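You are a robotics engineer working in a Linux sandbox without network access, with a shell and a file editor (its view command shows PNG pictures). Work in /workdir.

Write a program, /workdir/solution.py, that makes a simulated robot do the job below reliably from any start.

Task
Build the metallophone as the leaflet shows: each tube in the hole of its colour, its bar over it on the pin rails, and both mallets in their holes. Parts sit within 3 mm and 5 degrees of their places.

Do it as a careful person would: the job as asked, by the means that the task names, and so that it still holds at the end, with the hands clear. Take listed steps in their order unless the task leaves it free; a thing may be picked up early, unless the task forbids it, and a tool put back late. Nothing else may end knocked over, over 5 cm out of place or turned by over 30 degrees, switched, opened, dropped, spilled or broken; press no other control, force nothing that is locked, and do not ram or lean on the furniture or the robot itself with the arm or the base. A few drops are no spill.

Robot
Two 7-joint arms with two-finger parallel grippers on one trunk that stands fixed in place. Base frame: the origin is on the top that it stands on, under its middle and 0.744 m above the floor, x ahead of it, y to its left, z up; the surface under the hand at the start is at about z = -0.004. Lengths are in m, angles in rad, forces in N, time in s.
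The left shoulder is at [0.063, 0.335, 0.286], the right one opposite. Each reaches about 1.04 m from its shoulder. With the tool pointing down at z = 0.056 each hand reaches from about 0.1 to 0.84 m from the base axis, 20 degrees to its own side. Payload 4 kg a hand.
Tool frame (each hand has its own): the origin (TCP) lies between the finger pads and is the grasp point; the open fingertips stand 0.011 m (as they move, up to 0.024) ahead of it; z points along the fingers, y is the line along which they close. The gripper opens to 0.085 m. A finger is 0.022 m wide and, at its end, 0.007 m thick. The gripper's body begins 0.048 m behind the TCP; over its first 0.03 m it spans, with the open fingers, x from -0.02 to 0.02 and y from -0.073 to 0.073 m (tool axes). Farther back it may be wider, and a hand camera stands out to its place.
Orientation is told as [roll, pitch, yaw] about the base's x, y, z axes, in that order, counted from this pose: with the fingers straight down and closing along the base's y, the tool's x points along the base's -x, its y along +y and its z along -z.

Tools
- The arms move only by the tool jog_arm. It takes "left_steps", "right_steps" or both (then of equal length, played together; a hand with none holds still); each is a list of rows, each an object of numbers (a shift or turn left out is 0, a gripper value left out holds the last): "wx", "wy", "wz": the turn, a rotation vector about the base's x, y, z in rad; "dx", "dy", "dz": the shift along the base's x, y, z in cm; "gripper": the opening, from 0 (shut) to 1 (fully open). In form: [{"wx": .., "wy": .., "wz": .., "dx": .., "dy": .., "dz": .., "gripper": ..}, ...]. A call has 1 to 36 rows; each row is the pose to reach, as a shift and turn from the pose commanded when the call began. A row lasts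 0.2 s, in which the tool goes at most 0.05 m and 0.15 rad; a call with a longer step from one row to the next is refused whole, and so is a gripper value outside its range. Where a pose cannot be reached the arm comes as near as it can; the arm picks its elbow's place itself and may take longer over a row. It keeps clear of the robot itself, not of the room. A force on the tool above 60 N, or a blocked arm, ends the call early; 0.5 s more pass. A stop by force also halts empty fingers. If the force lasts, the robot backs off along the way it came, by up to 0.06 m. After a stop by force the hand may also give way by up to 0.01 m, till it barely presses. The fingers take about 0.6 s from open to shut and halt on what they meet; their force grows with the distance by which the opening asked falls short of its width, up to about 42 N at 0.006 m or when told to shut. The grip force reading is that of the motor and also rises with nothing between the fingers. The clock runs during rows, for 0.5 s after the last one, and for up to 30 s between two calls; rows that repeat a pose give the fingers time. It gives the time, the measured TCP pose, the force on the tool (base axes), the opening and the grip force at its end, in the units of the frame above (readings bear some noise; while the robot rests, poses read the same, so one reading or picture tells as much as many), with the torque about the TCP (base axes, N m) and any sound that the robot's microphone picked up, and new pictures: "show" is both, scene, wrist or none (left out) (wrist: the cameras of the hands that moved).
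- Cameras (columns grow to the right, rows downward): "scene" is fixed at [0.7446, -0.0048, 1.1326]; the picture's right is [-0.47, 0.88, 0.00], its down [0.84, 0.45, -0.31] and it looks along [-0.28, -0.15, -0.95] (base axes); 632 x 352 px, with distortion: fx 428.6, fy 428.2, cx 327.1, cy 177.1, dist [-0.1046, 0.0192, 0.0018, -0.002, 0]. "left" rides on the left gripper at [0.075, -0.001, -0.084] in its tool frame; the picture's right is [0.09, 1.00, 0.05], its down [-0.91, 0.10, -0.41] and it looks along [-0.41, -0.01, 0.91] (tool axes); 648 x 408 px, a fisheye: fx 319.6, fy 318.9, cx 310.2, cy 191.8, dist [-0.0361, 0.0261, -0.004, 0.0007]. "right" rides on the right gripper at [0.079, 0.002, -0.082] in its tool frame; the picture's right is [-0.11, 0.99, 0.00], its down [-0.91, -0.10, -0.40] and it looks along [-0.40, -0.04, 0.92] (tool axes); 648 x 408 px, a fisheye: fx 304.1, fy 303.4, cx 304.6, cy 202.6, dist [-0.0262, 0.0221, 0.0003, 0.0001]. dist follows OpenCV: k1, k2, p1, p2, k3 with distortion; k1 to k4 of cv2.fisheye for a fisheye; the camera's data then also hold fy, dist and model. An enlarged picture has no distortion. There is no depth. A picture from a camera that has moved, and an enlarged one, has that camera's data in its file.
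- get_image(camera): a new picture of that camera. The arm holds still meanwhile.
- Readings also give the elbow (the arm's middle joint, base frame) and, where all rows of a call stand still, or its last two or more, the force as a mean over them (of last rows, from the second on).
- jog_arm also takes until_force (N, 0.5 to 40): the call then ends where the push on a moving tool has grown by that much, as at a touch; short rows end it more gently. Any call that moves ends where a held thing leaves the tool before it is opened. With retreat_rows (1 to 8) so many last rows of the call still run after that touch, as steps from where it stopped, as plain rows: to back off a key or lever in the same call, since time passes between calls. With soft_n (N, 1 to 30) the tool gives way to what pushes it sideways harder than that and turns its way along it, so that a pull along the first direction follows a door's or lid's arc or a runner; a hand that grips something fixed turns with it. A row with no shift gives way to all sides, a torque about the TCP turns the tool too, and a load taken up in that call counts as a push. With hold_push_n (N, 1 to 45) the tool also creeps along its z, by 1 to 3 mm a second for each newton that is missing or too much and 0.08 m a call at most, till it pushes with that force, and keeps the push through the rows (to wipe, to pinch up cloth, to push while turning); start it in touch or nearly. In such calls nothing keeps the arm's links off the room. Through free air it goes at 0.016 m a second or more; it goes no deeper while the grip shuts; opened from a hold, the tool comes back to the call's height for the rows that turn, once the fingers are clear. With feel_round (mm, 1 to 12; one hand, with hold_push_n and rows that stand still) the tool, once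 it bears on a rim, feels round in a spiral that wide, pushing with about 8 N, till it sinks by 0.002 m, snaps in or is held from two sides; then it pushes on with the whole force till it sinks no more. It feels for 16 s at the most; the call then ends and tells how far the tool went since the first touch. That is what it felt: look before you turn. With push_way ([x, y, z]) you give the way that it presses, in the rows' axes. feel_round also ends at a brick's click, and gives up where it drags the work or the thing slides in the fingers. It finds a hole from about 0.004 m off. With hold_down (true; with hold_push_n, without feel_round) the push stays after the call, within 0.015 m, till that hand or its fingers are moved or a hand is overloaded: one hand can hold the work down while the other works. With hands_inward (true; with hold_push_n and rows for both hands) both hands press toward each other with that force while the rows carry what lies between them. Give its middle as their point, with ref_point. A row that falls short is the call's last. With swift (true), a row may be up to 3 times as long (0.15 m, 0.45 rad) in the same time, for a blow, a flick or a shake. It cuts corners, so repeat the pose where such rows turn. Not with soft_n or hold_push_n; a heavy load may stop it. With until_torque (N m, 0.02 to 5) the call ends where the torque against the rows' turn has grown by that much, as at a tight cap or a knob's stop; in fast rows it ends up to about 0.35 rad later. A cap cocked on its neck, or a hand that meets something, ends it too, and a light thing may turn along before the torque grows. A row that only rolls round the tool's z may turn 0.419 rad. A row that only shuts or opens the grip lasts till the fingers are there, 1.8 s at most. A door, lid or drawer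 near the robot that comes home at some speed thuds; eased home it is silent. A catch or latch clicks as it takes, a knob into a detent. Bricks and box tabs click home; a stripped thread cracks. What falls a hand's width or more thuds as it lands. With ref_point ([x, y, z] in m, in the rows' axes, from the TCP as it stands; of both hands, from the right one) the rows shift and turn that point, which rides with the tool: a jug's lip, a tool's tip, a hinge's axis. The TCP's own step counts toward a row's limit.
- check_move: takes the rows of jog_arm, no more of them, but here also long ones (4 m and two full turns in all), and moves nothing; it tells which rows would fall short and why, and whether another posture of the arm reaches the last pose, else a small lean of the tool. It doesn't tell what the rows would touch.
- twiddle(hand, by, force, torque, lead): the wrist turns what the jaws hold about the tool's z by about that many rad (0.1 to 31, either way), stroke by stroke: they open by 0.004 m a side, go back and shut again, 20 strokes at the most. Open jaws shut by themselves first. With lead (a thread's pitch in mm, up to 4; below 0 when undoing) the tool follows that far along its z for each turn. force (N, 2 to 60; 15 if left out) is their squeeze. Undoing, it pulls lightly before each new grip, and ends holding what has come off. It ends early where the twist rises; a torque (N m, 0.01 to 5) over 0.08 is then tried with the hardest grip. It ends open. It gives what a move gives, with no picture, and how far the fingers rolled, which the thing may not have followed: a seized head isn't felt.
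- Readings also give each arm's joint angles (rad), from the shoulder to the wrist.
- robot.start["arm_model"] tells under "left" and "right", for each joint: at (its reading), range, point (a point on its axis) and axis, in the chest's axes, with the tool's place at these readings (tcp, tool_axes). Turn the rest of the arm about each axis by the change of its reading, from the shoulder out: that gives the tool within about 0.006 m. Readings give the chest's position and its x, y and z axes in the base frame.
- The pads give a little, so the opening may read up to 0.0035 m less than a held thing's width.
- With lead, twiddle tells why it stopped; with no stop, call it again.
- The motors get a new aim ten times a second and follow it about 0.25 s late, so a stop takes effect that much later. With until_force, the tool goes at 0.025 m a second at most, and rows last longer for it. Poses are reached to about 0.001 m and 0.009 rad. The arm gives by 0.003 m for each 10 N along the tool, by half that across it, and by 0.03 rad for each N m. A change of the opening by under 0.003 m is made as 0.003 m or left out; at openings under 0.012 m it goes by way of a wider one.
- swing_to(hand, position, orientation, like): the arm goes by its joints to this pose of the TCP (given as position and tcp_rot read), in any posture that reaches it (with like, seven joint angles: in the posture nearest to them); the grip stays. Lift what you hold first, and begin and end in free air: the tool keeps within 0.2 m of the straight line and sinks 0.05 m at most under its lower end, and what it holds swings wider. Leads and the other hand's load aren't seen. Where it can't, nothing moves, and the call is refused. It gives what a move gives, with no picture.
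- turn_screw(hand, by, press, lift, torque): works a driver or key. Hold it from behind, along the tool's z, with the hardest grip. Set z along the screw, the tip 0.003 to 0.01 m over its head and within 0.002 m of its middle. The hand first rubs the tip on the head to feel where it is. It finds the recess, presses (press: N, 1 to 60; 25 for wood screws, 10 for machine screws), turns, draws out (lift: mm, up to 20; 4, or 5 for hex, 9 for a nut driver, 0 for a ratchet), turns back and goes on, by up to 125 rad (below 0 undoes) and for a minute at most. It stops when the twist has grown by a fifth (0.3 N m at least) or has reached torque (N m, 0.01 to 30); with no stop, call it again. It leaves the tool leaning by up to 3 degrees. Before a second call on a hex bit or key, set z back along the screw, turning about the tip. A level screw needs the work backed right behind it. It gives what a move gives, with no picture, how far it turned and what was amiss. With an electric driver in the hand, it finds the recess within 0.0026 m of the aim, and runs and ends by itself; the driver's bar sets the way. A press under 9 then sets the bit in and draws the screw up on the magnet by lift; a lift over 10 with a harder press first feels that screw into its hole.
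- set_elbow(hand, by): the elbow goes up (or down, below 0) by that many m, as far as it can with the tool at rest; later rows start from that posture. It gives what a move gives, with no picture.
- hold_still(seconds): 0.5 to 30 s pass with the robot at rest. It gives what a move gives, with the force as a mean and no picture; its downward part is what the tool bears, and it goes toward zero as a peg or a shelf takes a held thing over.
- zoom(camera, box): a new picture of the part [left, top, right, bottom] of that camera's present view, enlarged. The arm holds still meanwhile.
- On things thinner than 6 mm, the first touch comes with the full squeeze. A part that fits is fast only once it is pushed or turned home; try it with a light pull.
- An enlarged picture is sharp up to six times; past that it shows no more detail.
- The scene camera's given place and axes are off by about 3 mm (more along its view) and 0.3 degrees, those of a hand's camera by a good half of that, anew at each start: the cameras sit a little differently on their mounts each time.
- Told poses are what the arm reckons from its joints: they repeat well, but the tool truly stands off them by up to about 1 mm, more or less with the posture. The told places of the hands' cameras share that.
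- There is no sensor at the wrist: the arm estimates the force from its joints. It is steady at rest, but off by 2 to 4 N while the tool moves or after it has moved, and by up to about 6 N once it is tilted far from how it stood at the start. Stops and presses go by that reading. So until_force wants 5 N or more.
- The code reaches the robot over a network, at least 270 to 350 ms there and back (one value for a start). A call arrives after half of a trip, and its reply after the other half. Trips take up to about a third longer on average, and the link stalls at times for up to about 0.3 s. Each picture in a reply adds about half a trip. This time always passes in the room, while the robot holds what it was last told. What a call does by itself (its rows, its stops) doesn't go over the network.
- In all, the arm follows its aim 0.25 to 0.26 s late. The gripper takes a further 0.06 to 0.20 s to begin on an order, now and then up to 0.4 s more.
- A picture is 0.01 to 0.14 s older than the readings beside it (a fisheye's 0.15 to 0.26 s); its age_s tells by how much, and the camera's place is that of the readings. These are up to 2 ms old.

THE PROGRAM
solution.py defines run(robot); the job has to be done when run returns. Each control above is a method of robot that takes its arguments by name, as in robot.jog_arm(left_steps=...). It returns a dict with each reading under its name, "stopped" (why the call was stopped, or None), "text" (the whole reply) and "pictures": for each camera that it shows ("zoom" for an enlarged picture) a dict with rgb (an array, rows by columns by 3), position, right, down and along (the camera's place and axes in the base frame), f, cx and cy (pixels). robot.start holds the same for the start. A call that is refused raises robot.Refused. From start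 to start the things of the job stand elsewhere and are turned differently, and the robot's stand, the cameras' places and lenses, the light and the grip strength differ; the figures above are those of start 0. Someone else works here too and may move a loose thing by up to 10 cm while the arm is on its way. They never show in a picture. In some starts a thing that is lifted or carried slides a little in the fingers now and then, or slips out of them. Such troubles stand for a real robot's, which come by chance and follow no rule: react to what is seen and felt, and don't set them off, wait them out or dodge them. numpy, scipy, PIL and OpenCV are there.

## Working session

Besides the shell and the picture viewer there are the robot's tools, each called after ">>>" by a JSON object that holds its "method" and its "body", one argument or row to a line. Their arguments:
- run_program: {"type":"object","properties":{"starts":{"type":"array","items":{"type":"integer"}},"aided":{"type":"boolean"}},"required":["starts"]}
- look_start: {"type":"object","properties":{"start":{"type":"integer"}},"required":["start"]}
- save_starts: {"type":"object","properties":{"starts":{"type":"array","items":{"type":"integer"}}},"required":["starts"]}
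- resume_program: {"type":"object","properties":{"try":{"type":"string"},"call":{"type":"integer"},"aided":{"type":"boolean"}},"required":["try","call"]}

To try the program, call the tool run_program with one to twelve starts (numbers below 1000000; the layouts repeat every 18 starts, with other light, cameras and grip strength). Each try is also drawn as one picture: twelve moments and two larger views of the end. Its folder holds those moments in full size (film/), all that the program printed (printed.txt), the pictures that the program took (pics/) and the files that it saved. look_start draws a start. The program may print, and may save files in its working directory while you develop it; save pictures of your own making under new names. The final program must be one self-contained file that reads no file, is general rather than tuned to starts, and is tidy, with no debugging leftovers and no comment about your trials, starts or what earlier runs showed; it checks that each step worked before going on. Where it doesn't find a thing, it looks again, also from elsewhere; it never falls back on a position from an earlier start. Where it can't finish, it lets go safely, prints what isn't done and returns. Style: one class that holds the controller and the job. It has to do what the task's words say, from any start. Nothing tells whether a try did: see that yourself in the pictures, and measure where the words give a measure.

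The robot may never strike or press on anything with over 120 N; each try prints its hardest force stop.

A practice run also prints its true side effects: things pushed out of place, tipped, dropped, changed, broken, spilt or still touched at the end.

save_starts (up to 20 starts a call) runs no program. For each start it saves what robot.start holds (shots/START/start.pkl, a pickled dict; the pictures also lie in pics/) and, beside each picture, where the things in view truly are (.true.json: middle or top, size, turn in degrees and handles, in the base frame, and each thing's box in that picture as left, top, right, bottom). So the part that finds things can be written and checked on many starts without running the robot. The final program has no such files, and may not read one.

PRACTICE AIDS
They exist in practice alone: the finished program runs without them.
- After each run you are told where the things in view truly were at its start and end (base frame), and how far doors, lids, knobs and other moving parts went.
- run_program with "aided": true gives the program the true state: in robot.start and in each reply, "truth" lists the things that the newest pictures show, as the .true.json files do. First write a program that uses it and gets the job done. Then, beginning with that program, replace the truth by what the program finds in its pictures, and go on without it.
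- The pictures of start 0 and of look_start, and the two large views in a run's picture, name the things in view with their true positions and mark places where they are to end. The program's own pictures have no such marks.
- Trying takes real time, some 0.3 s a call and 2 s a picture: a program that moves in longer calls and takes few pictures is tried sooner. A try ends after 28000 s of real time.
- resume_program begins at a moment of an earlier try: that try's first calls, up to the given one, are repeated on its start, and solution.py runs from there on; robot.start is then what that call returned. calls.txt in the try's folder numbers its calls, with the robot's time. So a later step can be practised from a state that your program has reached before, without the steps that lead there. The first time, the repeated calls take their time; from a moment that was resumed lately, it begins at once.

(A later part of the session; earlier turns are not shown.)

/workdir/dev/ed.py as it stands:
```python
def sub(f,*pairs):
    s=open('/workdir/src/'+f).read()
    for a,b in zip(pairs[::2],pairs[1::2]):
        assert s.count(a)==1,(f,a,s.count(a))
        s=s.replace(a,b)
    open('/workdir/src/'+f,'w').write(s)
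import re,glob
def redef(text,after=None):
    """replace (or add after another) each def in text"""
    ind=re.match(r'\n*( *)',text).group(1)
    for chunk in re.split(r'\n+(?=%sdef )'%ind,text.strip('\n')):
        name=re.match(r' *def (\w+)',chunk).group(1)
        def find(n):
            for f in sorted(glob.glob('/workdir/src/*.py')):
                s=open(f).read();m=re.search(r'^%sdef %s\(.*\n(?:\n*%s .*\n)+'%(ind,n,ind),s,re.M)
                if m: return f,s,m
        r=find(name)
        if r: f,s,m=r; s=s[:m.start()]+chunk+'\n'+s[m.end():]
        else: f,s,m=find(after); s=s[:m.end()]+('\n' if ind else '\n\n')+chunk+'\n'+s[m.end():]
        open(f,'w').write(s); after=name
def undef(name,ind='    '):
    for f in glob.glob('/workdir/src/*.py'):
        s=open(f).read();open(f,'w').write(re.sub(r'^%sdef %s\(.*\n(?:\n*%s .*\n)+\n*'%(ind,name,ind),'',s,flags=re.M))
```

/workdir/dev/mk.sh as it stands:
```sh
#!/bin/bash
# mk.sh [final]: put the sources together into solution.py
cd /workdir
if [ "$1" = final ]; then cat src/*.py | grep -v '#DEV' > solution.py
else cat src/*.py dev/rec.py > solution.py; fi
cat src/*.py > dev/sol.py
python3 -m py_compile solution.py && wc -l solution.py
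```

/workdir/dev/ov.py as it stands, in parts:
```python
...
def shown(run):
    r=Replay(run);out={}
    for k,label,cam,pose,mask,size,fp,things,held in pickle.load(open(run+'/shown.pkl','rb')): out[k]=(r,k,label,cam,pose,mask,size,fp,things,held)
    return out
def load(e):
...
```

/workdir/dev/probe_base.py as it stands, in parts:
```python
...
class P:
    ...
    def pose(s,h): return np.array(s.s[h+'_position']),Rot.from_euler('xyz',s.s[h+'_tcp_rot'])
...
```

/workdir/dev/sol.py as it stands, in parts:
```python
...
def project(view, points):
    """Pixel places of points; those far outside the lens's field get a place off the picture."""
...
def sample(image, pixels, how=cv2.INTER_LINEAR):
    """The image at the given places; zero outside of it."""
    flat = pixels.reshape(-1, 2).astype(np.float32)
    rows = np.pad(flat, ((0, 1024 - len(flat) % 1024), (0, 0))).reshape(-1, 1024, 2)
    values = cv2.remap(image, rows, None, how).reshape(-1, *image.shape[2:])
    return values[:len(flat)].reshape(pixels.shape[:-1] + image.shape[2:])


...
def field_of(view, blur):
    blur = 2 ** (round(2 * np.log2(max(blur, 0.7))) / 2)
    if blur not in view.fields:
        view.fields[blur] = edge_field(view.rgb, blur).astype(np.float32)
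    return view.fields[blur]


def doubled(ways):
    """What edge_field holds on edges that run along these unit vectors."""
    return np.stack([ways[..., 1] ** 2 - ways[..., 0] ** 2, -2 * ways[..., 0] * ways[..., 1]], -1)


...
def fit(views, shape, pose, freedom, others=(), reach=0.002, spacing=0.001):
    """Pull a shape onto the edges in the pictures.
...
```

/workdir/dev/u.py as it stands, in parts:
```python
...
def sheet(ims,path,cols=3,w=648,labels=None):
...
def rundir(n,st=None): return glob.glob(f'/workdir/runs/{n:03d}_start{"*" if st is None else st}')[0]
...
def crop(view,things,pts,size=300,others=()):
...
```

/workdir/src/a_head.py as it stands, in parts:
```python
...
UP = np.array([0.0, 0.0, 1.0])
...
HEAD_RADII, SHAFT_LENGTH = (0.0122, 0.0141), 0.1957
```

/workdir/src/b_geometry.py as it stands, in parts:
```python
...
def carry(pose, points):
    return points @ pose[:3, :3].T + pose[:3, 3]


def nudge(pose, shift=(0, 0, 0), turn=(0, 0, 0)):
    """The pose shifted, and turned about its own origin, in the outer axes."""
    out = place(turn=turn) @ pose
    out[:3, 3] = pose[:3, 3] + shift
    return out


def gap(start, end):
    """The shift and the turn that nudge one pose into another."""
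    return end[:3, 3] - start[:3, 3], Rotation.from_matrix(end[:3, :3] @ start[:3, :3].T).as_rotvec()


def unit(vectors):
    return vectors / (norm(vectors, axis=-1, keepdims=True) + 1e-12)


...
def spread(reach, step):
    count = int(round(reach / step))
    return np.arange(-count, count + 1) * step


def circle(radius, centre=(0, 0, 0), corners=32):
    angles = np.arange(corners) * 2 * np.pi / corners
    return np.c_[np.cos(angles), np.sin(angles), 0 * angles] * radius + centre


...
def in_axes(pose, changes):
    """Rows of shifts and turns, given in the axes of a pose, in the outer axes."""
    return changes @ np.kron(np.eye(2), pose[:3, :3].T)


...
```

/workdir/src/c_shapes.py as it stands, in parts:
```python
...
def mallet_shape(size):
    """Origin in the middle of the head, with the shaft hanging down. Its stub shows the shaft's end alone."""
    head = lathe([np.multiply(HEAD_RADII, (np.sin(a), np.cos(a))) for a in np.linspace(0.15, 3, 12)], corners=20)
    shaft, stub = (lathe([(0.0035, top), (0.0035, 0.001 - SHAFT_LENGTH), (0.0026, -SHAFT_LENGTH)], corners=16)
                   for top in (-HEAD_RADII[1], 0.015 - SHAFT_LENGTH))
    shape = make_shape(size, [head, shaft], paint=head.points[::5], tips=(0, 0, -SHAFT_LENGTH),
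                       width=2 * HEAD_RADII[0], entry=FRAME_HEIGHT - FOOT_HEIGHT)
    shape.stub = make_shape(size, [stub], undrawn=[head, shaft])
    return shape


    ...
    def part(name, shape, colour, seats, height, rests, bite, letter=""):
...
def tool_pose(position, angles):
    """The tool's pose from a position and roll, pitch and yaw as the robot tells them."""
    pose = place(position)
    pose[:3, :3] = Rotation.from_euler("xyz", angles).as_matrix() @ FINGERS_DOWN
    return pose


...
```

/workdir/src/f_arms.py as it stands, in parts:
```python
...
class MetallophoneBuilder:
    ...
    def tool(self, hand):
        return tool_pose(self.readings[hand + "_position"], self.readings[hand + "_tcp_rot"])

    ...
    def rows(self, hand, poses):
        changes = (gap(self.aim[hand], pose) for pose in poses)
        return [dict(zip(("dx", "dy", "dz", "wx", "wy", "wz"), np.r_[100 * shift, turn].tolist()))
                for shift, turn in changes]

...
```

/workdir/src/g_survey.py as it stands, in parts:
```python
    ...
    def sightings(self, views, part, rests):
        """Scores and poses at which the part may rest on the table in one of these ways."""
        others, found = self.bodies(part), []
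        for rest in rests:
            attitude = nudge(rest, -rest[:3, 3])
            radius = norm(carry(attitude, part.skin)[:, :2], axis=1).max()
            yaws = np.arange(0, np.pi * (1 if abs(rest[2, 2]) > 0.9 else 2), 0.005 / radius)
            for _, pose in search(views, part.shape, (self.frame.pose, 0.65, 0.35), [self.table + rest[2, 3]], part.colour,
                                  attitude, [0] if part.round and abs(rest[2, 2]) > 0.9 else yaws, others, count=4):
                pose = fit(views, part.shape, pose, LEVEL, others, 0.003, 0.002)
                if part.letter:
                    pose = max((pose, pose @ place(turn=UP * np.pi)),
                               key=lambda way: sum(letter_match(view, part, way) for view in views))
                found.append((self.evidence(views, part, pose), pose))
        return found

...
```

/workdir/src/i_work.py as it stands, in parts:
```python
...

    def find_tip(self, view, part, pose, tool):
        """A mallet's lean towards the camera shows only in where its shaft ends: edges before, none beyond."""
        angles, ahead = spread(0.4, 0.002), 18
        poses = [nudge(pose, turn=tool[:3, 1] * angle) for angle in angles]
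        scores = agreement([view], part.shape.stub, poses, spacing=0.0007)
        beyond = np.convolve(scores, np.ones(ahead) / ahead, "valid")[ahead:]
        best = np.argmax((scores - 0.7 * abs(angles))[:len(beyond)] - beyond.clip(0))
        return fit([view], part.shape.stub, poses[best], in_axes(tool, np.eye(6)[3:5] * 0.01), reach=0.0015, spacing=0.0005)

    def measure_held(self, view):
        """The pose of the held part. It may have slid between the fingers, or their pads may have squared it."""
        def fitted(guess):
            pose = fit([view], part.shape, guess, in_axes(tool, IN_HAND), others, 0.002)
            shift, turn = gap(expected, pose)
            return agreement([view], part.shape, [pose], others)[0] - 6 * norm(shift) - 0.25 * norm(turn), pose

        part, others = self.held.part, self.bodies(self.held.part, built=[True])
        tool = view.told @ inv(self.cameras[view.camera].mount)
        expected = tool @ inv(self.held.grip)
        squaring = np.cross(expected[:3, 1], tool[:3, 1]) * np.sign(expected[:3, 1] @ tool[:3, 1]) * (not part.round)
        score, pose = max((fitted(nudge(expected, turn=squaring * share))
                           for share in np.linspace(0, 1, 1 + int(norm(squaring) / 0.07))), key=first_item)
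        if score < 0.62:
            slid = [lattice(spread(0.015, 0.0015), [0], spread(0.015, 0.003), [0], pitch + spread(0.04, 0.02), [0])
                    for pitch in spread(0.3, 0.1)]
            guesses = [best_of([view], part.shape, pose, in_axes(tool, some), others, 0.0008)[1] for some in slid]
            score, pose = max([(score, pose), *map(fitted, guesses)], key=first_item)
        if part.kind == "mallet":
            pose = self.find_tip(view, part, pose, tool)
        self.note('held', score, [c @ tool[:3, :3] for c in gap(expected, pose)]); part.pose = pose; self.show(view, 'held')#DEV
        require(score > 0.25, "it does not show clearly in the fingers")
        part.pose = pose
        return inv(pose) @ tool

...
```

>>> {"method": "run_program", "body": {
  "starts": [0,1,5,9]
}}

```text
start 0: the program ran to its end; ended at 1714 s after 964 calls; force stops 0; side effects: none; picture: runs/010_start0/film.png
truly, at the start (base frame, m): red resonator tube middle [0.521, -0.355, 0.037], turned 132.0 degrees; red tone bar middle [0.139, 0.148, 0.011], turned -147.0 degrees; orange resonator tube middle [0.072, 0.057, 0.032], turned 102.0 degrees; orange tone bar middle [0.292, 0.245, 0.011], turned -150.0 degrees; yellow resonator tube middle [0.601, -0.414, 0.028], turned 108.0 degrees; yellow tone bar middle [0.731, -0.352, 0.011], turned -120.0 degrees; green resonator tube middle [0.559, -0.311, 0.026], turned 99.0 degrees; green tone bar middle [0.774, -0.309, 0.011], turned 55.0 degrees; teal resonator tube middle [0.137, -0.118, 0.023], turned 106.0 degrees; teal tone bar middle [0.192, 0.177, 0.011], turned -153.0 degrees; blue resonator tube middle [0.142, 0.019, 0.02], turned 104.0 degrees; blue tone bar middle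 [0.246, 0.211, 0.011], turned -163.0 degrees; purple resonator tube middle [0.195, -0.054, 0.017], turned 119.0 degrees; purple tone bar middle [0.816, -0.261, 0.011], turned 36.0 degrees; pink resonator tube middle [0.666, -0.508, 0.016], turned 125.0 degrees; pink tone bar middle [0.692, -0.394, 0.011], turned 49.0 degrees
truly, at the end (base frame, m): red resonator tube middle [0.511, -0.231, 0.065], turned 132.0 degrees; red tone bar middle [0.51, -0.231, 0.118], turned 135.0 degrees; orange resonator tube middle [0.484, -0.205, 0.069], turned 29.0 degrees; orange tone bar middle [0.484, -0.205, 0.118], turned 135.0 degrees; yellow resonator tube middle [0.457, -0.178, 0.073], turned 139.0 degrees; yellow tone bar middle [0.458, -0.178, 0.118], turned 135.0 degrees; green resonator tube middle [0.431, -0.152, 0.075], turned 145.0 degrees; green tone bar middle [0.433, -0.152, 0.118], turned 135.0 degrees; teal resonator tube middle [0.406, -0.125, 0.078], turned 61.0 degrees; teal tone bar middle [0.406, -0.126, 0.118], turned 135.0 degrees; blue resonator tube middle [0.379, -0.1, 0.081], turned 44.0 degrees; blue tone bar middle [0.38, -0.099, 0.118], turned 135.0 degrees; purple resonator tube middle [0.353, -0.073, 0.084], turned 135.0 degrees; purple tone bar middle [0.355, -0.073, 0.118], turned 135.0 degrees; pink resonator tube middle [0.326, -0.047, 0.085], turned 168.0 degrees; pink tone bar middle [0.328, -0.047, 0.118], turned 135.0 degrees

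start 1: the program ran to its end; ended at 1410 s after 826 calls; force stops 0; side effects: none; picture: runs/010_start1/film.png
truly, at the start (base frame, m): red resonator tube middle [0.196, -0.159, 0.04], turned 100.0 degrees; red tone bar middle [0.774, -0.348, 0.015], turned 53.0 degrees; orange resonator tube middle [0.203, 0.025, 0.036], turned 127.0 degrees; orange tone bar middle [0.736, -0.39, 0.015], turned -136.0 degrees; yellow resonator tube middle [0.027, 0.077, 0.032], turned 126.0 degrees; yellow tone bar middle [0.254, 0.15, 0.015], turned 38.0 degrees; green resonator tube middle [0.176, -0.08, 0.03], turned 134.0 degrees; green tone bar middle [0.21, 0.114, 0.015], turned 40.0 degrees; teal resonator tube middle [0.593, -0.359, 0.027], turned 151.0 degrees; teal tone bar middle [0.338, 0.244, 0.015], turned -137.0 degrees; blue resonator tube middle [0.752, -0.506, 0.024], turned 137.0 degrees; blue tone bar middle [0.817, -0.312, 0.015], turned 53.0 degrees; purple resonator tube middle [0.539, -0.446, 0.021], turned 133.0 degrees; purple tone bar middle [0.297, 0.195, 0.015], turned 47.0 degrees; pink resonator tube middle [0.604, -0.481, 0.02], turned 114.0 degrees; pink tone bar middle [0.686, -0.432, 0.015], turned -130.0 degrees
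truly, at the end (base frame, m): red resonator tube middle [0.538, -0.261, 0.068], turned 37.0 degrees; red tone bar middle [0.538, -0.261, 0.122], turned 132.0 degrees; orange resonator tube middle [0.514, -0.233, 0.073], turned 50.0 degrees; orange tone bar middle [0.513, -0.234, 0.122], turned 132.0 degrees; yellow resonator tube middle [0.488, -0.206, 0.077], turned 39.0 degrees; yellow tone bar middle [0.489, -0.206, 0.122], turned 132.0 degrees; green resonator tube middle [0.463, -0.178, 0.079], turned 74.0 degrees; green tone bar middle [0.464, -0.178, 0.122], turned 132.0 degrees; teal resonator tube middle [0.439, -0.15, 0.082], turned 165.0 degrees; teal tone bar middle [0.44, -0.15, 0.122], turned 132.0 degrees; blue resonator tube middle [0.414, -0.123, 0.085], turned 167.0 degrees; blue tone bar middle [0.415, -0.123, 0.122], turned 132.0 degrees; purple resonator tube middle [0.389, -0.095, 0.088], turned -168.0 degrees; purple tone bar middle [0.39, -0.095, 0.122], turned 132.0 degrees; pink resonator tube middle [0.365, -0.067, 0.089], turned -179.0 degrees; pink tone bar middle [0.365, -0.067, 0.122], turned 132.0 degrees

start 5: the program ran to its end; ended at 1873 s after 1067 calls; force stops 0; side effects: none; picture: runs/010_start5/film.png
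truly, at the start (base frame, m): red resonator tube middle [0.581, -0.419, 0.034], turned 122.0 degrees; red tone bar middle [0.24, 0.15, 0.009], turned 26.0 degrees; orange resonator tube middle [0.509, -0.39, 0.03], turned 112.0 degrees; orange tone bar middle [0.732, -0.3, 0.009], turned 22.0 degrees; yellow resonator tube middle [0.128, -0.032, 0.026], turned 124.0 degrees; yellow tone bar middle [0.401, 0.204, 0.009], turned 27.0 degrees; green resonator tube middle [0.222, -0.122, 0.024], turned 150.0 degrees; green tone bar middle [0.688, -0.333, 0.009], turned -150.0 degrees; teal resonator tube middle [0.087, 0.069, 0.021], turned 175.0 degrees; teal tone bar middle [0.291, 0.17, 0.009], turned 30.0 degrees; blue resonator tube middle [0.705, -0.514, 0.018], turned 143.0 degrees; blue tone bar middle [0.634, -0.357, 0.009], turned -154.0 degrees; purple resonator tube middle [0.64, -0.474, 0.015], turned 111.0 degrees; purple tone bar middle [0.348, 0.189, 0.009], turned -144.0 degrees; pink resonator tube middle [0.171, -0.076, 0.014], turned 150.0 degrees; pink tone bar middle [0.787, -0.263, 0.009], turned 46.0 degrees
truly, at the end (base frame, m): red resonator tube middle [0.533, -0.248, 0.062], turned 137.0 degrees; red tone bar middle [0.532, -0.249, 0.114], turned -51.0 degrees; orange resonator tube middle [0.51, -0.22, 0.066], turned 130.0 degrees; orange tone bar middle [0.509, -0.22, 0.114], turned 129.0 degrees; yellow resonator tube middle [0.486, -0.192, 0.07], turned 66.0 degrees; yellow tone bar middle [0.486, -0.192, 0.114], turned 129.0 degrees; green resonator tube middle [0.463, -0.164, 0.072], turned 150.0 degrees; green tone bar middle [0.463, -0.164, 0.114], turned 129.0 degrees; teal tone bar middle [0.44, -0.136, 0.114], turned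 129.0 degrees; blue tone bar middle [0.418, -0.108, 0.114], turned 130.0 degrees; purple resonator tube middle [0.394, -0.08, 0.081], turned 165.0 degrees; purple tone bar middle [0.394, -0.081, 0.114], turned 129.0 degrees; pink resonator tube middle [0.37, -0.052, 0.082], turned 166.0 degrees; pink tone bar middle [0.371, -0.052, 0.114], turned 130.0 degrees; pin rail middle [0.483, -0.125, 0.109], turned 132.0 degrees; hard mallet middle [0.297, -0.058, 0.107], turned 148.0 degrees

start 9: the program ran to its end; ended at 1822 s after 1003 calls; force stops 0; side effects: none; picture: runs/010_start9/film.png
truly, at the start (base frame, m): red resonator tube middle [0.116, -0.051, 0.041], turned 109.0 degrees; red tone bar middle [0.328, 0.151, 0.013], turned -147.0 degrees; orange resonator tube middle [0.105, 0.085, 0.036], turned 100.0 degrees; orange tone bar middle [0.649, -0.469, 0.013], turned 21.0 degrees; yellow resonator tube middle [0.529, -0.661, 0.032], turned 88.0 degrees; yellow tone bar middle [0.189, 0.059, 0.013], turned 34.0 degrees; green resonator tube middle [0.06, -0.062, 0.03], turned 125.0 degrees; green tone bar middle [0.708, -0.458, 0.013], turned 23.0 degrees; teal resonator tube middle [0.469, -0.603, 0.027], turned 106.0 degrees; teal tone bar middle [0.277, 0.115, 0.013], turned -139.0 degrees; blue resonator tube middle [0.395, -0.553, 0.024], turned 84.0 degrees; blue tone bar middle [0.237, 0.086, 0.013], turned -145.0 degrees; purple resonator tube middle [0.253, -0.039, 0.021], turned 107.0 degrees; purple tone bar middle [0.595, -0.491, 0.013], turned 17.0 degrees; pink resonator tube middle [0.468, -0.501, 0.02], turned 125.0 degrees; pink tone bar middle [0.539, -0.5, 0.013], turned -153.0 degrees
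truly, at the end (base frame, m): red resonator tube middle [0.443, -0.353, 0.07], turned 5.0 degrees; red tone bar middle [0.443, -0.353, 0.125], turned 120.0 degrees; orange resonator tube middle [0.425, -0.319, 0.075], turned 38.0 degrees; orange tone bar middle [0.425, -0.32, 0.125], turned 120.0 degrees; yellow resonator tube middle [0.405, -0.286, 0.079], turned 147.0 degrees; yellow tone bar middle [0.406, -0.286, 0.125], turned 120.0 degrees; green resonator tube middle [0.387, -0.253, 0.081], turned -120.0 degrees; green tone bar middle [0.387, -0.253, 0.125], turned 120.0 degrees; teal resonator tube middle [0.367, -0.22, 0.084], turned 172.0 degrees; teal tone bar middle [0.367, -0.22, 0.125], turned 120.0 degrees; blue resonator tube middle [0.347, -0.187, 0.087], turned 146.0 degrees; blue tone bar middle [0.348, -0.187, 0.125], turned 120.0 degrees; purple resonator tube middle [0.328, -0.153, 0.09], turned 180.0 degrees; purple tone bar middle [0.328, -0.154, 0.125], turned 120.0 degrees; pink resonator tube middle [0.309, -0.121, 0.091], turned 157.0 degrees; pink tone bar middle [0.309, -0.121, 0.125], turned 120.0 degrees
```

```bash
cd /workdir; cat > dev/sum.sh <<'E'
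#!/bin/bash
# sum.sh RUN [width]: the notable lines of each try
for d in /workdir/runs/$(printf %03d $1)_*; do echo "== ${d##*_}"; grep -E '!!|^[a-z]+ [a-z]+: |CRASH|Error|File "|Not done|is built|^real' $d/printed.txt | grep -v 'mishap at' | cut -c1-${2:-130} | head -${3:-25}; done
E
chmod +x dev/sum.sh; dev/sum.sh 10
```

```text
== start0
second rail: it has turned in the fingers
second rail: it did not go in
second rail: it did not go in
   !! check right hand would fall short: row 13, 14, 15, 16, 17, 18, 19 (row 13: the arm would meet the robot's body; short by 0.0
red bar: the arm could not get there
   !! check right hand would fall short: row 13, 14, 15, 16, 17, 18, 19, 20 (row 13: joint 6, 7 at its end (1 is at the shoulder);
orange bar: the arm could not get there
   !! check right hand would fall short: row 13, 14, 15, 16, 17, 18, 19, 20, 21, 22, 23, 24, 25, 26 (row 13: joint 6, 7 at its end
orange bar: the arm could not get there
   !! check right hand would fall short: row 13, 14, 15, 16, 17, 18, 19, 20, 21, 22, 23, 24, 25 (row 13: joint 6, 7 at its end (1 
orange bar: the arm could not get there
   !! check right hand would fall short: row 13, 14, 15, 16, 17, 18, 19, 20, 21, 22 (row 13: joint 7 at its end (1 is at the shoul
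yellow bar: the arm could not get there
  !! stopped 543 stopped in row 4 (right hand): the force on the tool changed by as much as was asked; the commanded pose now lies
first mallet: it stuck on the way down
  !! stopped 562 stopped in row 3 (right hand): the force on the tool changed by as much as was asked; the commanded pose now lies
first mallet: it stuck on the way down
first mallet: it did not go in
first mallet: it did not go in
  !! stopped 621 stopped in row 4 (right hand): the force on the tool changed by as much as was asked; the commanded pose now lies
first mallet: it stuck on the way down
first mallet: it did not go in
  !! stopped 666 stopped in row 3 (right hand): the force on the tool changed by as much as was asked; the commanded pose now lies
first mallet: it stuck on the way down
  !! stopped 670 stopped in row 4 (right hand): the force on the tool changed by as much as was asked; the commanded pose now lies
== start1
pink tube: it did not go in
second mallet: it did not go in
second mallet: it did not go in
second mallet: it did not go in
second mallet: it did not go in
second mallet: it did not go in
second mallet: it did not go in
second mallet: it did not go in
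  !! stopped 610 stopped in row 5 (right hand): the force on the tool changed by as much as was asked; the commanded pose now lies
second mallet: it is no longer where it was seen
   !! follow 0.72 [0.5, 1.5, -0.0] [0, 0, 0]
second mallet: it is no longer where it was seen
   !! follow 0.71 [0.1, -0.0, -0.0] [0, 0, -2]
second mallet: it is no longer where it was seen
   !! follow 0.72 [-0.1, 0.0, -0.0] [0, 0, 1]
second mallet: it is no longer where it was seen
   !! follow 0.71 [0.1, -0.1, -0.1] [0, 0, -1]
second mallet: it is no longer where it was seen
Not done: second mallet
real 1453 cpu 193 calls 827
== start5
blue tube: it did not go in
blue tube: it did not go in
blue tube: it did not go in
blue tube: it did not go in
blue tube: it did not go in
blue tube: it did not go in
blue tube: it did not go in
purple tube: it did not go in
purple tube: it did not go in
purple tube: it did not go in
second rail: it has turned in the fingers
   !! check right hand would fall short: row 13, 14, 15, 16 (row 13: joint 6, 7 at its end (1 is at the shoulder); short by 0.002 
red bar: the arm could not get there
   !! check right hand would fall short: row 15, 16, 17 (row 15: joint 6, 7 at its end (1 is at the shoulder); short by 0.003 m an
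red bar: the arm could not get there
first mallet: it did not go in
  !! stopped 609 stopped in row 4 (left hand): the force on the tool changed by as much as was asked; the commanded pose now lies 
first mallet: it stuck on the way down
first mallet: it did not go in
  !! stopped 642 stopped in row 4 (left hand): the force on the tool changed by as much as was asked; the commanded pose now lies 
first mallet: it stuck on the way down
first mallet: it did not go in
first mallet: it has turned in the fingers
  !! stopped 671 stopped in row 4 (left hand): the force on the tool changed by as much as was asked; the commanded pose now lies 
first mallet: it stuck on the way down
== start9
  !! stopped 101 stopped in row 14 (right hand): the force on the tool changed by as much as was asked; the commanded pose now lie
orange tube: it stuck on the way down
orange tube: it does not show clearly in the fingers
orange tube: it does not show clearly in the fingers
orange tube: it does not show clearly in the fingers
orange tube: it does not show clearly in the fingers
orange tube: it does not show clearly in the fingers
orange tube: it does not show clearly in the fingers
orange tube: it is no longer where it was seen
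   !! follow 0.79 [-0.6, 0.2, -0.3] [0, 0, -1]
teal tube: it did not go in
teal tube: it did not go in
teal tube: it did not go in
teal tube: it did not go in
teal tube: it did not go in
teal tube: it did not go in
   !! check left hand would fall short: row 14, 15, 16, 17, 18, 19, 20 (row 14: joint 6, 7 at its end (1 is at the shoulder); shor
purple tube: the arm could not get there
   !! check left hand would fall short: row 13, 14, 15, 16, 17, 18, 19, 20 (row 13: joint 6, 7 at its end (1 is at the shoulder); 
purple tube: the arm could not get there
   !! check left hand would fall short: row 13, 14, 15, 16, 17, 18, 19, 20 (row 13: joint 6, 7 at its end (1 is at the shoulder); 
purple tube: the arm could not get there
purple tube: it is no longer where it was seen
   !! follow 0.75 [-0.8, 1.2, -0.3] [0, 0, 0]
pink tube: it did not go in
```

```bash
cd /workdir; cat shots/*/pics/*.true.json | grep -o '"name": "[^"]*"' | sort | uniq -c | grep -v 'tube\|bar'; grep -h -A28 '^blue tube right\|^blue tube left' runs/010_start5/printed.txt | head -30 | cut -c1-110; echo; grep -h -A32 '^first mallet right\|^first mallet left' runs/010_start0/printed.txt | head -34| cut -c1-110; echo; grep -h -B4 -A4 'orange tube: it stuck' runs/010_start9/printed.txt | cut -c1-110; grep -h 'Not done\|built\|^real' runs/010*/printed.txt
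```

```text
blue tube right 306.4 164
   pick 0.71 [1.0, 1.5, 1.4] [0, 0, -2]
   closed 0.28 [0.3, 0.1, 0.2] [-3, 0, -5]
   held 0.86 [0.5, -0.0, -0.1] [2, -4, 1]
   frame 0.96 [-0.2, -0.0, 0.3] [0, 0, 0]
   miss [[0.5, -0.7, -0.4]]
   miss [[-0.0, -0.1, -0.1]]
   held 0.87 [-0.0, 0.0, 0.0] [-1, 0, 0]
   frame 0.95 [-0.1, -0.1, -0.3] [0, 0, 0]
   held 0.86 [0.0, 0.0, -0.1] [2, -6, -1]
   entered [[0.8, 0.8, -3.9]] [-1.1, 0.9, 8.4]
blue tube: it did not go in
  !! mishap at 179
   held 0.84 [0.0, -0.0, 0.0] [-4, 10, 1]
   frame 0.96 [0.1, 0.1, 0.3] [0, 0, 1]
   miss [[-0.5, -0.4, -0.3]]
   miss [[-0.0, -0.6, -0.1]]
   miss [[0.7, 0.3, -0.4]]
   miss [[0.7, 0.2, -0.3]]
   miss [[-1.2, 0.3, 0.5]]
   miss [[-0.4, -0.2, 0.3]]
   held 0.87 [-0.0, 0.0, 0.0] [0, 0, 0]
   frame 0.95 [-0.1, -0.1, -0.2] [0, 0, 0]
   held 0.81 [0.0, -0.0, -0.2] [5, -12, 0]
   entered [[-0.0, -0.0, -3.8]] [-2.5, 0.6, 8.8]
blue tube: it did not go in
  !! mishap at 192
   held 0.86 [0.0, -0.0, 0.0] [-3, 18, 2]
   frame 0.96 [0.0, 0.0, 0.0] [0, 0, 0]
--

first mallet right 859.6 514
   pick 0.63 [-0.3, -0.7, -0.1] [0, -1, 2]
   closed -1.81 [-0.1, 0.1, 0.4] [2, -4, -2]
   held 0.80 [0.9, -0.1, -0.9] [6, -43, 1]
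   frame 0.91 [0.8, -0.7, 1.1] [0, 1, 1]
   miss [[0.3, -0.3, 0.1]]
   held 0.63 [-0.4, 0.1, 0.6] [-2, 25, 1]
   frame 0.91 [-0.0, 0.2, 0.3] [0, 0, 0]
   miss [[0.7, -0.6, 0.3]]
   miss [[-0.2, 1.2, -0.8]]
   miss [[1.0, -1.0, -0.1]]
   miss [[-0.2, 1.0, -0.0]]
   miss [[-0.0, 0.7, -0.1]]
   miss [[0.8, -0.8, -0.2]]
   miss [[-0.2, -1.2, 0.7]]
   held 0.63 [-0.4, 0.1, 0.5] [0, 1, 1]
   frame 0.91 [0.0, -0.1, -0.1] [0, 0, 0]
   miss [[-1.9, 0.7, 0.2]]
   miss [[-0.3, 1.3, -0.4]]
   miss [[-0.3, 1.3, -0.6]]
   miss [[1.3, -1.6, 0.3]]
   miss [[0.7, -0.3, 0.4]]
   miss [[0.0, 0.6, 0.0]]
   miss [[0.1, 0.3, -0.1]]
   held 0.62 [-0.1, 0.0, 0.1] [0, 0, 0]
   frame 0.92 [-0.0, -0.3, 0.1] [0, 0, 0]
   held 0.63 [-0.0, -0.3, -0.1] [-2, -19, 1]
   entered [[-2.1, 3.3, -6.1]] [0.7, -2.1, 5.2]
  !! stopped 543 stopped in row 4 (right hand): the force on the tool changed by as much as was asked; the com
   short 86.4 drop 0.0 [1.1, -0.9, 0.4]
first mallet: it stuck on the way down
  !! mishap at 545
   held 0.78 [-1.4, -0.1, 0.9] [-5, -3, -5]
--

   held 0.82 [-0.2, 0.0, -0.4] [6, 29, 0]
   entered [[1.9, -0.4, -5.0]] [-1.8, -3.9, 5.8]
  !! stopped 101 stopped in row 14 (right hand): the force on the tool changed by as much as was asked; the co
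   short 10.7 drop 0.003 [0.7, -2.4, 0.7]
orange tube: it stuck on the way down
  !! mishap at 103
   held 0.13 [-0.2, 0.1, -6.7] [-23, -194, -3]
orange tube: it does not show clearly in the fingers
  !! mishap at 107
Not done: second mallet
real 2441 cpu 892 calls 965
Not done: second mallet
real 1453 cpu 193 calls 827
Not done: first mallet, second mallet
real 2236 cpu 535 calls 1068
Not done: first mallet
real 2043 cpu 379 calls 1004
```

```bash
cd /workdir; for s in 0 1 5 9; do echo "start $s"; awk '/^[a-z]+ (tube|rail|bar|mallet) (left|right)/{printf "\n%s %s %s:", $1,$2,substr($3,1,1)} /entered/{gsub(/[\[\],]/,""); if (NF==7) printf " (%s %s %s|%s)", $2,$3,$4,$7; else printf " (%s %s|%s)", $4,$7,$10} /^   short/{printf " s%s", $2}' runs/010_start$s/printed.txt | grep -v mallet | cut -c1-220 | tr '\n' ';'; echo; done; cd dev; python3 ov.py 10 5 175,177,190 3 500
```

```text
start 0
;red tube r: (-0.1 1.2 -7.8|0.4) s0.2;orange tube r: (0.7 -0.6 -8.2|-2.5) s-0.0;yellow tube r: (1.1 -0.7 -7.4|0.3) s-0.4;green tube r: (0.8 -0.2 -8.0|0.1) s-0.1;teal tube l: (0.6 0.2 -8.7|0.1) s-0.2;blue tube r: (0.2 -0.4 -7.8|0.1) s-0.1;purple tube l: (0.6 0.0 -7.8|2.0) s-0.4;pink tube r: (1.0 -0.5 -7.7|1.3) s0.3;first rail r: (-6.9 -9.1|0.3) s0.7;second rail r: (-10.7 -0.4|5.6) (-11.1 -0.2|4.4) (-8.0 -8.1|0.0) s0.1;red bar r:;red bar r: (-7.4 -7.7|0.1) s0.6;orange bar r:;orange bar r:;orange bar r:;orange bar r: (-8.5 -8.4|1.0) s-0.5;yellow bar r:;yellow bar r: (-7.5 -7.6|0.7) s-0.1;green bar r: (-7.6 -7.6|0.9) s-0.1;teal bar r: (-8.5 -8.1|0.9) s0.1;blue bar r: (-7.7 -7.8|-0.1) s-0.1;purple bar r: (-4.9 -5.6|1.2) s0.0;pink bar r: (-7.8 -7.7|-0.3) s0.6;
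start 1
;red tube r: (1.1 -0.3 -8.1|-0.1) s0.3;orange tube r: (0.8 -0.2 -9.1|0.1) s0.1;yellow tube r: (0.2 -0.0 -8.0|0.3) s0.2;green tube l: (0.3 -0.7 -7.7|0.4) s-0.2;teal tube r: (0.2 -0.4 -8.7|-0.1) s0.1;blue tube r: (0.7 -0.5 -8.0|0.0) s-0.1;purple tube r: (0.4 -0.4 -8.4|0.8) s-0.5;pink tube r: (-0.7 -0.1 -4.3|7.4) (0.3 -0.1 -8.6|0.3) s-0.1;first rail r: (-9.1 -7.2|0.4) s1.0;second rail r: (-8.3 -9.0|-1.0) s1.2;red bar r: (-8.0 -8.1|-1.6) s1.0;orange bar r: (-6.1 -6.5|-0.4) s-0.2;yellow bar r: (-6.5 -6.7|0.4) s-0.2;green bar r: (-7.3 -7.7|-0.4) s0.3;teal bar r: (-7.6 -7.5|-0.3) s0.0;blue bar r: (-7.1 -7.0|0.3) s0.2;purple bar r: (-9.2 -9.1|-1.0) s-0.5;pink bar r: (-7.2 -7.3|-1.5) s0.4;
start 5
;red tube r: (-0.4 1.2 -8.2|-0.2) s0.4;orange tube r: (-0.8 0.9 -7.7|0.9) s-0.1;yellow tube l: (0.9 -0.9 -8.6|1.9) s-0.0;green tube l: (0.5 -0.8 -4.9|6.3) s-1.2;teal tube r: (0.4 1.1 -8.0|0.8) s-0.1;blue tube r: (0.8 0.8 -3.9|8.4) (-0.0 -0.0 -3.8|8.8) (0.7 0.4 -3.9|9.1) (-0.6 0.1 -4.0|8.4) (0.6 0.7 -3.7|7.5) (-0.7 0.9 -3.8|9.2) (0.1 0.8 -3.8|10.1);blue tube r: (0.1 0.7 -7.8|1.1) s0.4;purple tube r: (-0.0 0.4 -4.4|6.9) (-0.1 0.8 -4.4|6.6) (-0.2 0.7 -3.8|9.8) (-0.9 -0.0 -8.4|-0.2) s-0.1;pink tube l: (0.2 0.1 -7.9|-0.3) s0.1;first rail r: (-8.3 -9.4|0.2) s0.5;second rail r: (-8.6 -7.0|0.6) s-0.1;red bar r:;red bar r: (-8.4 -8.1|-0.1) s0.9;orange bar r: (-7.3 -6.9|-0.3) s0.0;yellow bar r: (-7.5 -7.3|0.7) s0.4;green bar r: (-8.1 -7.7|0.0) s-0.1;teal bar r: (-7.6 -7.7|-0.6) s0.1;blue bar r: (-7.3 -6.9|-0.2) s0.1;purple bar r: (-8.0 -8.2|1.2) s-0.5;pink bar r: (-6.8 -7.0|0.4) s0.6;
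start 9
;red tube r: (1.1 0.5 -8.3|-0.8) s-0.3;orange tube r: (1.9 -0.4 -5.0|5.8) s10.7;orange tube r:;orange tube r: (-0.1 -0.5 -7.6|1.3) s0.5;yellow tube r: (-0.3 -0.4 -7.7|0.4) s-0.2;green tube l: (-0.3 0.6 -4.8|4.5) s-0.9;teal tube r: (1.1 -0.3 -4.3|11.5) (-0.0 -0.1 -4.3|8.7) (0.5 -0.0 -4.2|11.3) (-0.2 -0.8 -4.2|7.6) (0.7 -0.7 -4.4|9.5) (0.1 -0.1 -4.5|10.8) (0.8 -1.6 -4.7|9.8) s0.3;blue tube r: (-0.3 -0.6 -7.7|0.3) s-0.8;purple tube l:;purple tube l:;purple tube l:;purple tube r:;purple tube l: (0.0 -0.7 -8.2|0.5) s0.6;pink tube r: (-0.5 0.7 -3.8|12.2) (-1.0 0.7 -7.8|0.2) s-0.2;first rail r: (-6.3 -8.7|-0.7) s0.5;second rail r: (-6.4 -9.3|0.0) s0.2;red bar r: (-7.4 -7.4|-1.4) s0.3;orange bar r: (-7.5 -7.7|0.6) s-0.3;yellow bar r: (-7.7 -7.6|0.1) s0.1;green bar r: (-7.4 -7.7|-0.9) s0.6;teal bar r: (-8.3 -8.0|0.1) s0.2;blue bar r: (-8.2 -8.6|0.2) s0.4;purple bar r: (-6.8 -7.1|0.4) s-0.4;pink bar r: (-7.4 -7.8|0.1) s-0.1;
```

View /workdir/v/s.png

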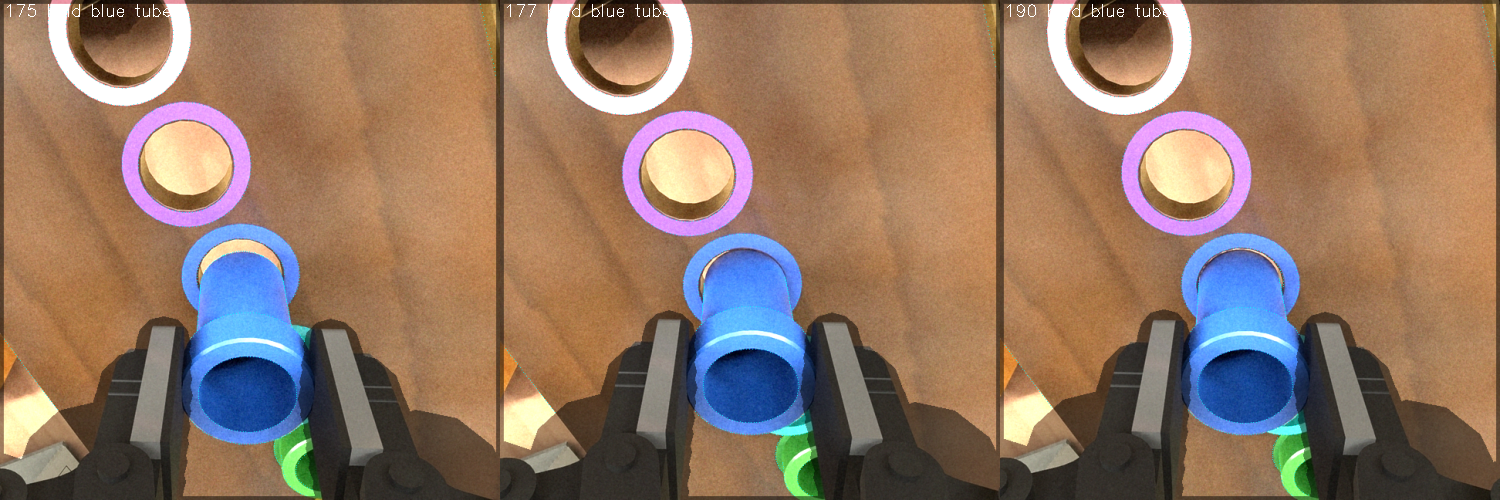

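```bash
cd /workdir/dev; cat > t15.py <<'E'
from ov import *
ims=[];labs=[]
for st in map(int,sys.argv[2].split(',')):
    S=shown(rundir(int(sys.argv[1]),st));n={}
    for k,e in S.items():
        if e[2]=='held' and 'mallet' in e[-1]:
            n[e[-1]]=n.get(e[-1],0)+1
            if n[e[-1]]>int(sys.argv[3]): continue
            b,v,l=load(e);p=b.P[e[-1]]
            ims.append(crop(v,[(p.shape,p.pose)],carry(p.pose,p.shape.tips)+circle(.014),160));labs.append(f'{st} {k} {e[-1][0]}')
sheet(ims,'../v/s.png',10,160,labs)
E
python3 t15.py 10 0,1,5,9 5
```

```text
(no output)
```

View /workdir/v/s.png

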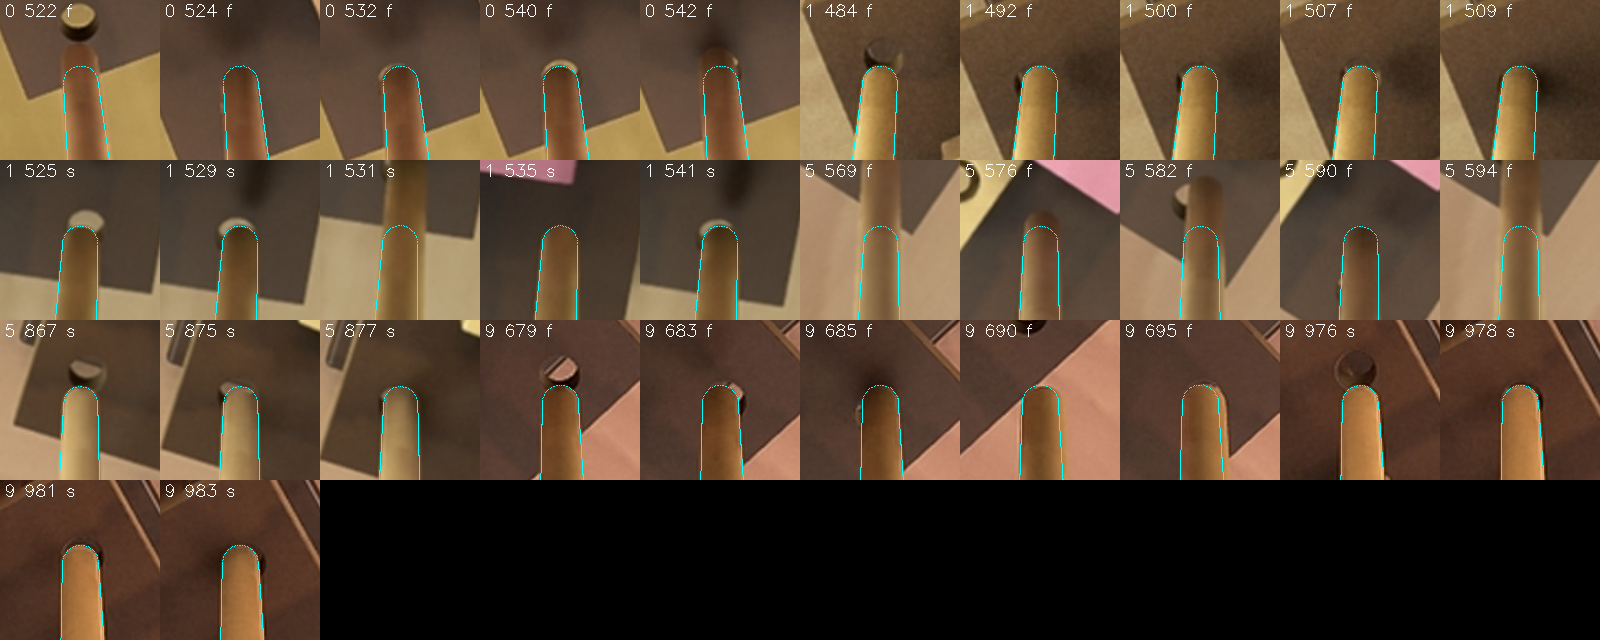

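```bash
cd /workdir/dev; cat > t16.py <<'E'
from ov import *
D=[]
for st in (0,1,5,9):
    S=shown(rundir(10,st));ks=sorted(S)
    for a,c in zip(ks,ks[1:]):
        if c==a+2 and S[a][2]=='held' and S[c][2]=='held':
            r=S[a][0];h=S[a][3];rows=r.log[a+1][1][h+'_steps']
            if abs(rows[-1]['dx'])>1e-9 or rows[-1]['dz']>-.5: continue
            T=[tool_pose(r.log[j][2][h+'_position'],r.log[j][2][h+'_tcp_rot']) for j in (a-1,a+1)]
            q=[np.array(r.log[j][2][h+'_joint angles']) for j in (a-1,a+1)]
            s,t=gap(*T);rad=unit((T[0][:3,3]-[.06,.33 if h=='left' else -.33,0])*[1,1,0]);tan=np.cross(UP,rad)
            d=s+np.cross(t,-.2*UP);f=r.log[a+1][2][h+'_force'][2]
            if f<2.5: D.append([s@rad,s@tan,d@rad,d@tan,t@rad,t@tan])
            name=S[a][-1]
            if 'mallet' in name:
                b,v,l=load(S[a]);p=b.P[name];tip=carry(p.pose,p.shape.tips)[0]
                hole=min((carry(b.frame.pose@se,p.shape.tips+UP*p.shape.entry)[0] for se in p.seats),key=lambda x:norm(x-tip))
                m=(tip-hole);m2=m+d
                e=carry(S[c][8][name][0],p.shape.tips)[0]-hole
                nx=r.log[c+1];ok=nx[1][h+'_steps'][-1]['dz']<-5 and (r.log[c+1][2][h+'_position'][2]-T[1][2,3])<-.05
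                print(st,a,name[0],(m@T[0][:3,:3]*1000).round(1),(m2@T[0][:3,:3]*1000).round(1),(e@T[0][:3,:3]*1000).round(1)[:2],f,'IN %.1f'%((r.log[c+1][2][h+'_position'][2]-T[0][2,3]+m[2]+p.shape.entry)*1000)+str(r.log[c+1][2][h+'_force'][2]) if ok else '')
D=np.array(D)*1000;print(len(D),D.mean(0),D.std(0))
E
python3 t16.py | awk 'NR<=200' | (grep -E 'IN|^[0-9]+ \[' ; python3 t16.py | grep -v IN | awk 'NR%3==1')
```

```text
0 769 f [-0.1 -0.  -2.6] [-0.8  0.1  7.9] [-1.6 -0.2] 1.1 IN 0.82.3
1 507 f [-0.3  0.2 -3.3] [-0.3  0.4  8.1] [-1.5  0.3] -0.5 IN 0.92.7
5 875 s [-0.1  1.2 -2.6] [0.1 0.8 8.8] [-1.5  0.7] -0.1 IN 0.94.5
9 981 s [-0.2 -0.5 -3.1] [-0.2 -1.   7.7] [-1.7 -0.9] 0.7 IN 2.13.2
81 [ 0.05    0.0393  0.0575  0.039  -0.0013 -0.0375] [0.3044 0.2608 0.4095 0.3371 1.3157 1.5493]
0 540 f [ 0.5  0.5 -2.7] [0.3 0.3 5.9] [-3.6  0.4] 5.2 
0 618 f [ 3.   0.7 -2.8] [3.  2.  6.3] [0.1 1.5] 4.0 
0 738 f [ 0.7 -0.2 -3.1] [ 0.5 -0.5  4.9] [ 0.7 -0.5] 8.9 
1 561 s [-0.2 -1.1 -2.4] [ 0.1 -1.4  6.9] [-14.1  -0.6] 3.6 
1 589 s [-1.3 -0.1 -2.5] [-1.4  0.7  8.4] [-12.4   2. ] 0.2 
5 619 f [-0.1 -0.2 -2.2] [ 0.1 -0.2  6.4] [-21.3  -1.1] 4.8 
5 668 f [ 0.3  2.1 -3.1] [0.1 1.6 5.3] [-1.8  1.2] 4.2 
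9 709 f [-0.6 -1.2 -3.4] [-1.4 -1.   7.6] [-1.  -1.2] 0.5 
9 781 f [ 1.4 -1.4 -2.6] [-0.3 -0.8  8.1] [-0.3  0.5] 1.5 
```

```bash
cd /workdir/dev; python3 - <<'E'
from ed import *
undef('find_tip')
redef('''
def find_tip(view, shape, pose, tool):
    """A held mallet's lean towards the camera shows only in where its shaft ends.

    There an edge runs across it, and its sides show before that place but not beyond. Faint edges count in full.
    """
    view = Record(**{**vars(view), "rgb": view.rgb * 3, "fields": {}})
    angles, span = spread(0.4, 0.001), 35
    poses = [nudge(pose, turn=tool[:3, 1] * angle) for angle in angles]
    rim = pose[:3, :3].T @ np.cross(pose[:3, 2], tool[:3, 1]), pose[:3, :3].T @ tool[:3, 1]
    arc = np.linspace(-np.pi / 2, np.pi / 2, 13)
    points, ways = (np.c_[np.cos(at), np.sin(at)] @ rim for at in (arc, arc + np.pi / 2))
    here, ahead = (project(view, np.array([carry(one, shape.end + at) for one in poses]))
                   for at in (points * shape.radius, points * shape.radius + 1e-4 * ways))
    edges = (sample(field_of(view, view.focal[0] / 700), here) * doubled(unit(ahead - here))).sum(-1)
    across, sides = edges[:, 3:-3].mean(1), np.convolve(edges[:, [0, -1]].mean(1), np.ones(span) / span)
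    scores = across + sides[:len(angles)] - 0.7 * np.roll(sides, -span - 15)[:len(angles)].clip(0)
    passed = np.r_[np.zeros(8), np.maximum.accumulate(edges[:, 5:-5].min(1) * (angles > -0.15))[:-8]]
    best = poses[np.argmax(scores - 0.4 * passed - abs(angles))]
    find_tip.dbg=(angles,scores - 0.4 * passed - abs(angles))#DEV
    return fit([view], shape.stub, best, in_axes(tool, np.eye(6)[3:5] * 0.01), reach=0.0008, spacing=0.0005)
''','letter_match')
sub('i_work.py','self.find_tip(view, part, pose, tool)','find_tip(view, part.shape, pose, tool)')
sub('c_shapes.py','''undrawn=[head, shaft])
''','''undrawn=[head, shaft])
    shape.end, shape.radius = UP * (0.001 - SHAFT_LENGTH) * size, 0.0035 * size
''')
E
./mk.sh; cat > t17.py <<'E'
from ov import *
from multiprocessing import Pool
def one(st):
    S=shown(rundir(int(sys.argv[1]),st));out=[]
    for k,e in S.items():
        if e[2]=='held' and 'mallet' in e[-1]:
            b,v,l=load(e);p=b.P[e[-1]];tool=b.tool(v.camera)
            q=find_tip(v,p.shape,p.pose,tool);a,s=find_tip.dbg;j=s.argmax();m=s[j]-s[abs(a-a[j])>.006].max()
            tip=carry(q,p.shape.tips)
            out.append((m,s[j],st,k,(tip[0,2]-b.frame.pose[2,3])*1000,carry(inv(tool),tip)[0]*1000,crop(v,[(p.shape,q)],tip+circle(.018),130)))
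    return out
O=sum(Pool(2).map(one,map(int,sys.argv[2].split(','))),[])
pickle.dump(O,open('/tmp/tips.pkl','wb'))
print(len(O),np.percentile([o[0] for o in O],[5,25,50]),np.percentile([o[1] for o in O],[5,25,50]))
O=sorted([o for o in O if o[4]>0 and o[-1] is not None],key=lambda o:o[0])[:36]
sheet([o[-1] for o in O],'../v/s.png',12,130,['%d %d %.2f'%(o[2],o[3],o[0]) for o in O])
E
python3 t17.py 10 0,1,5,9
```

```text
1599 solution.py
122 [0.0462 0.2756 0.5139] [0.497  1.1228 1.4693]
```

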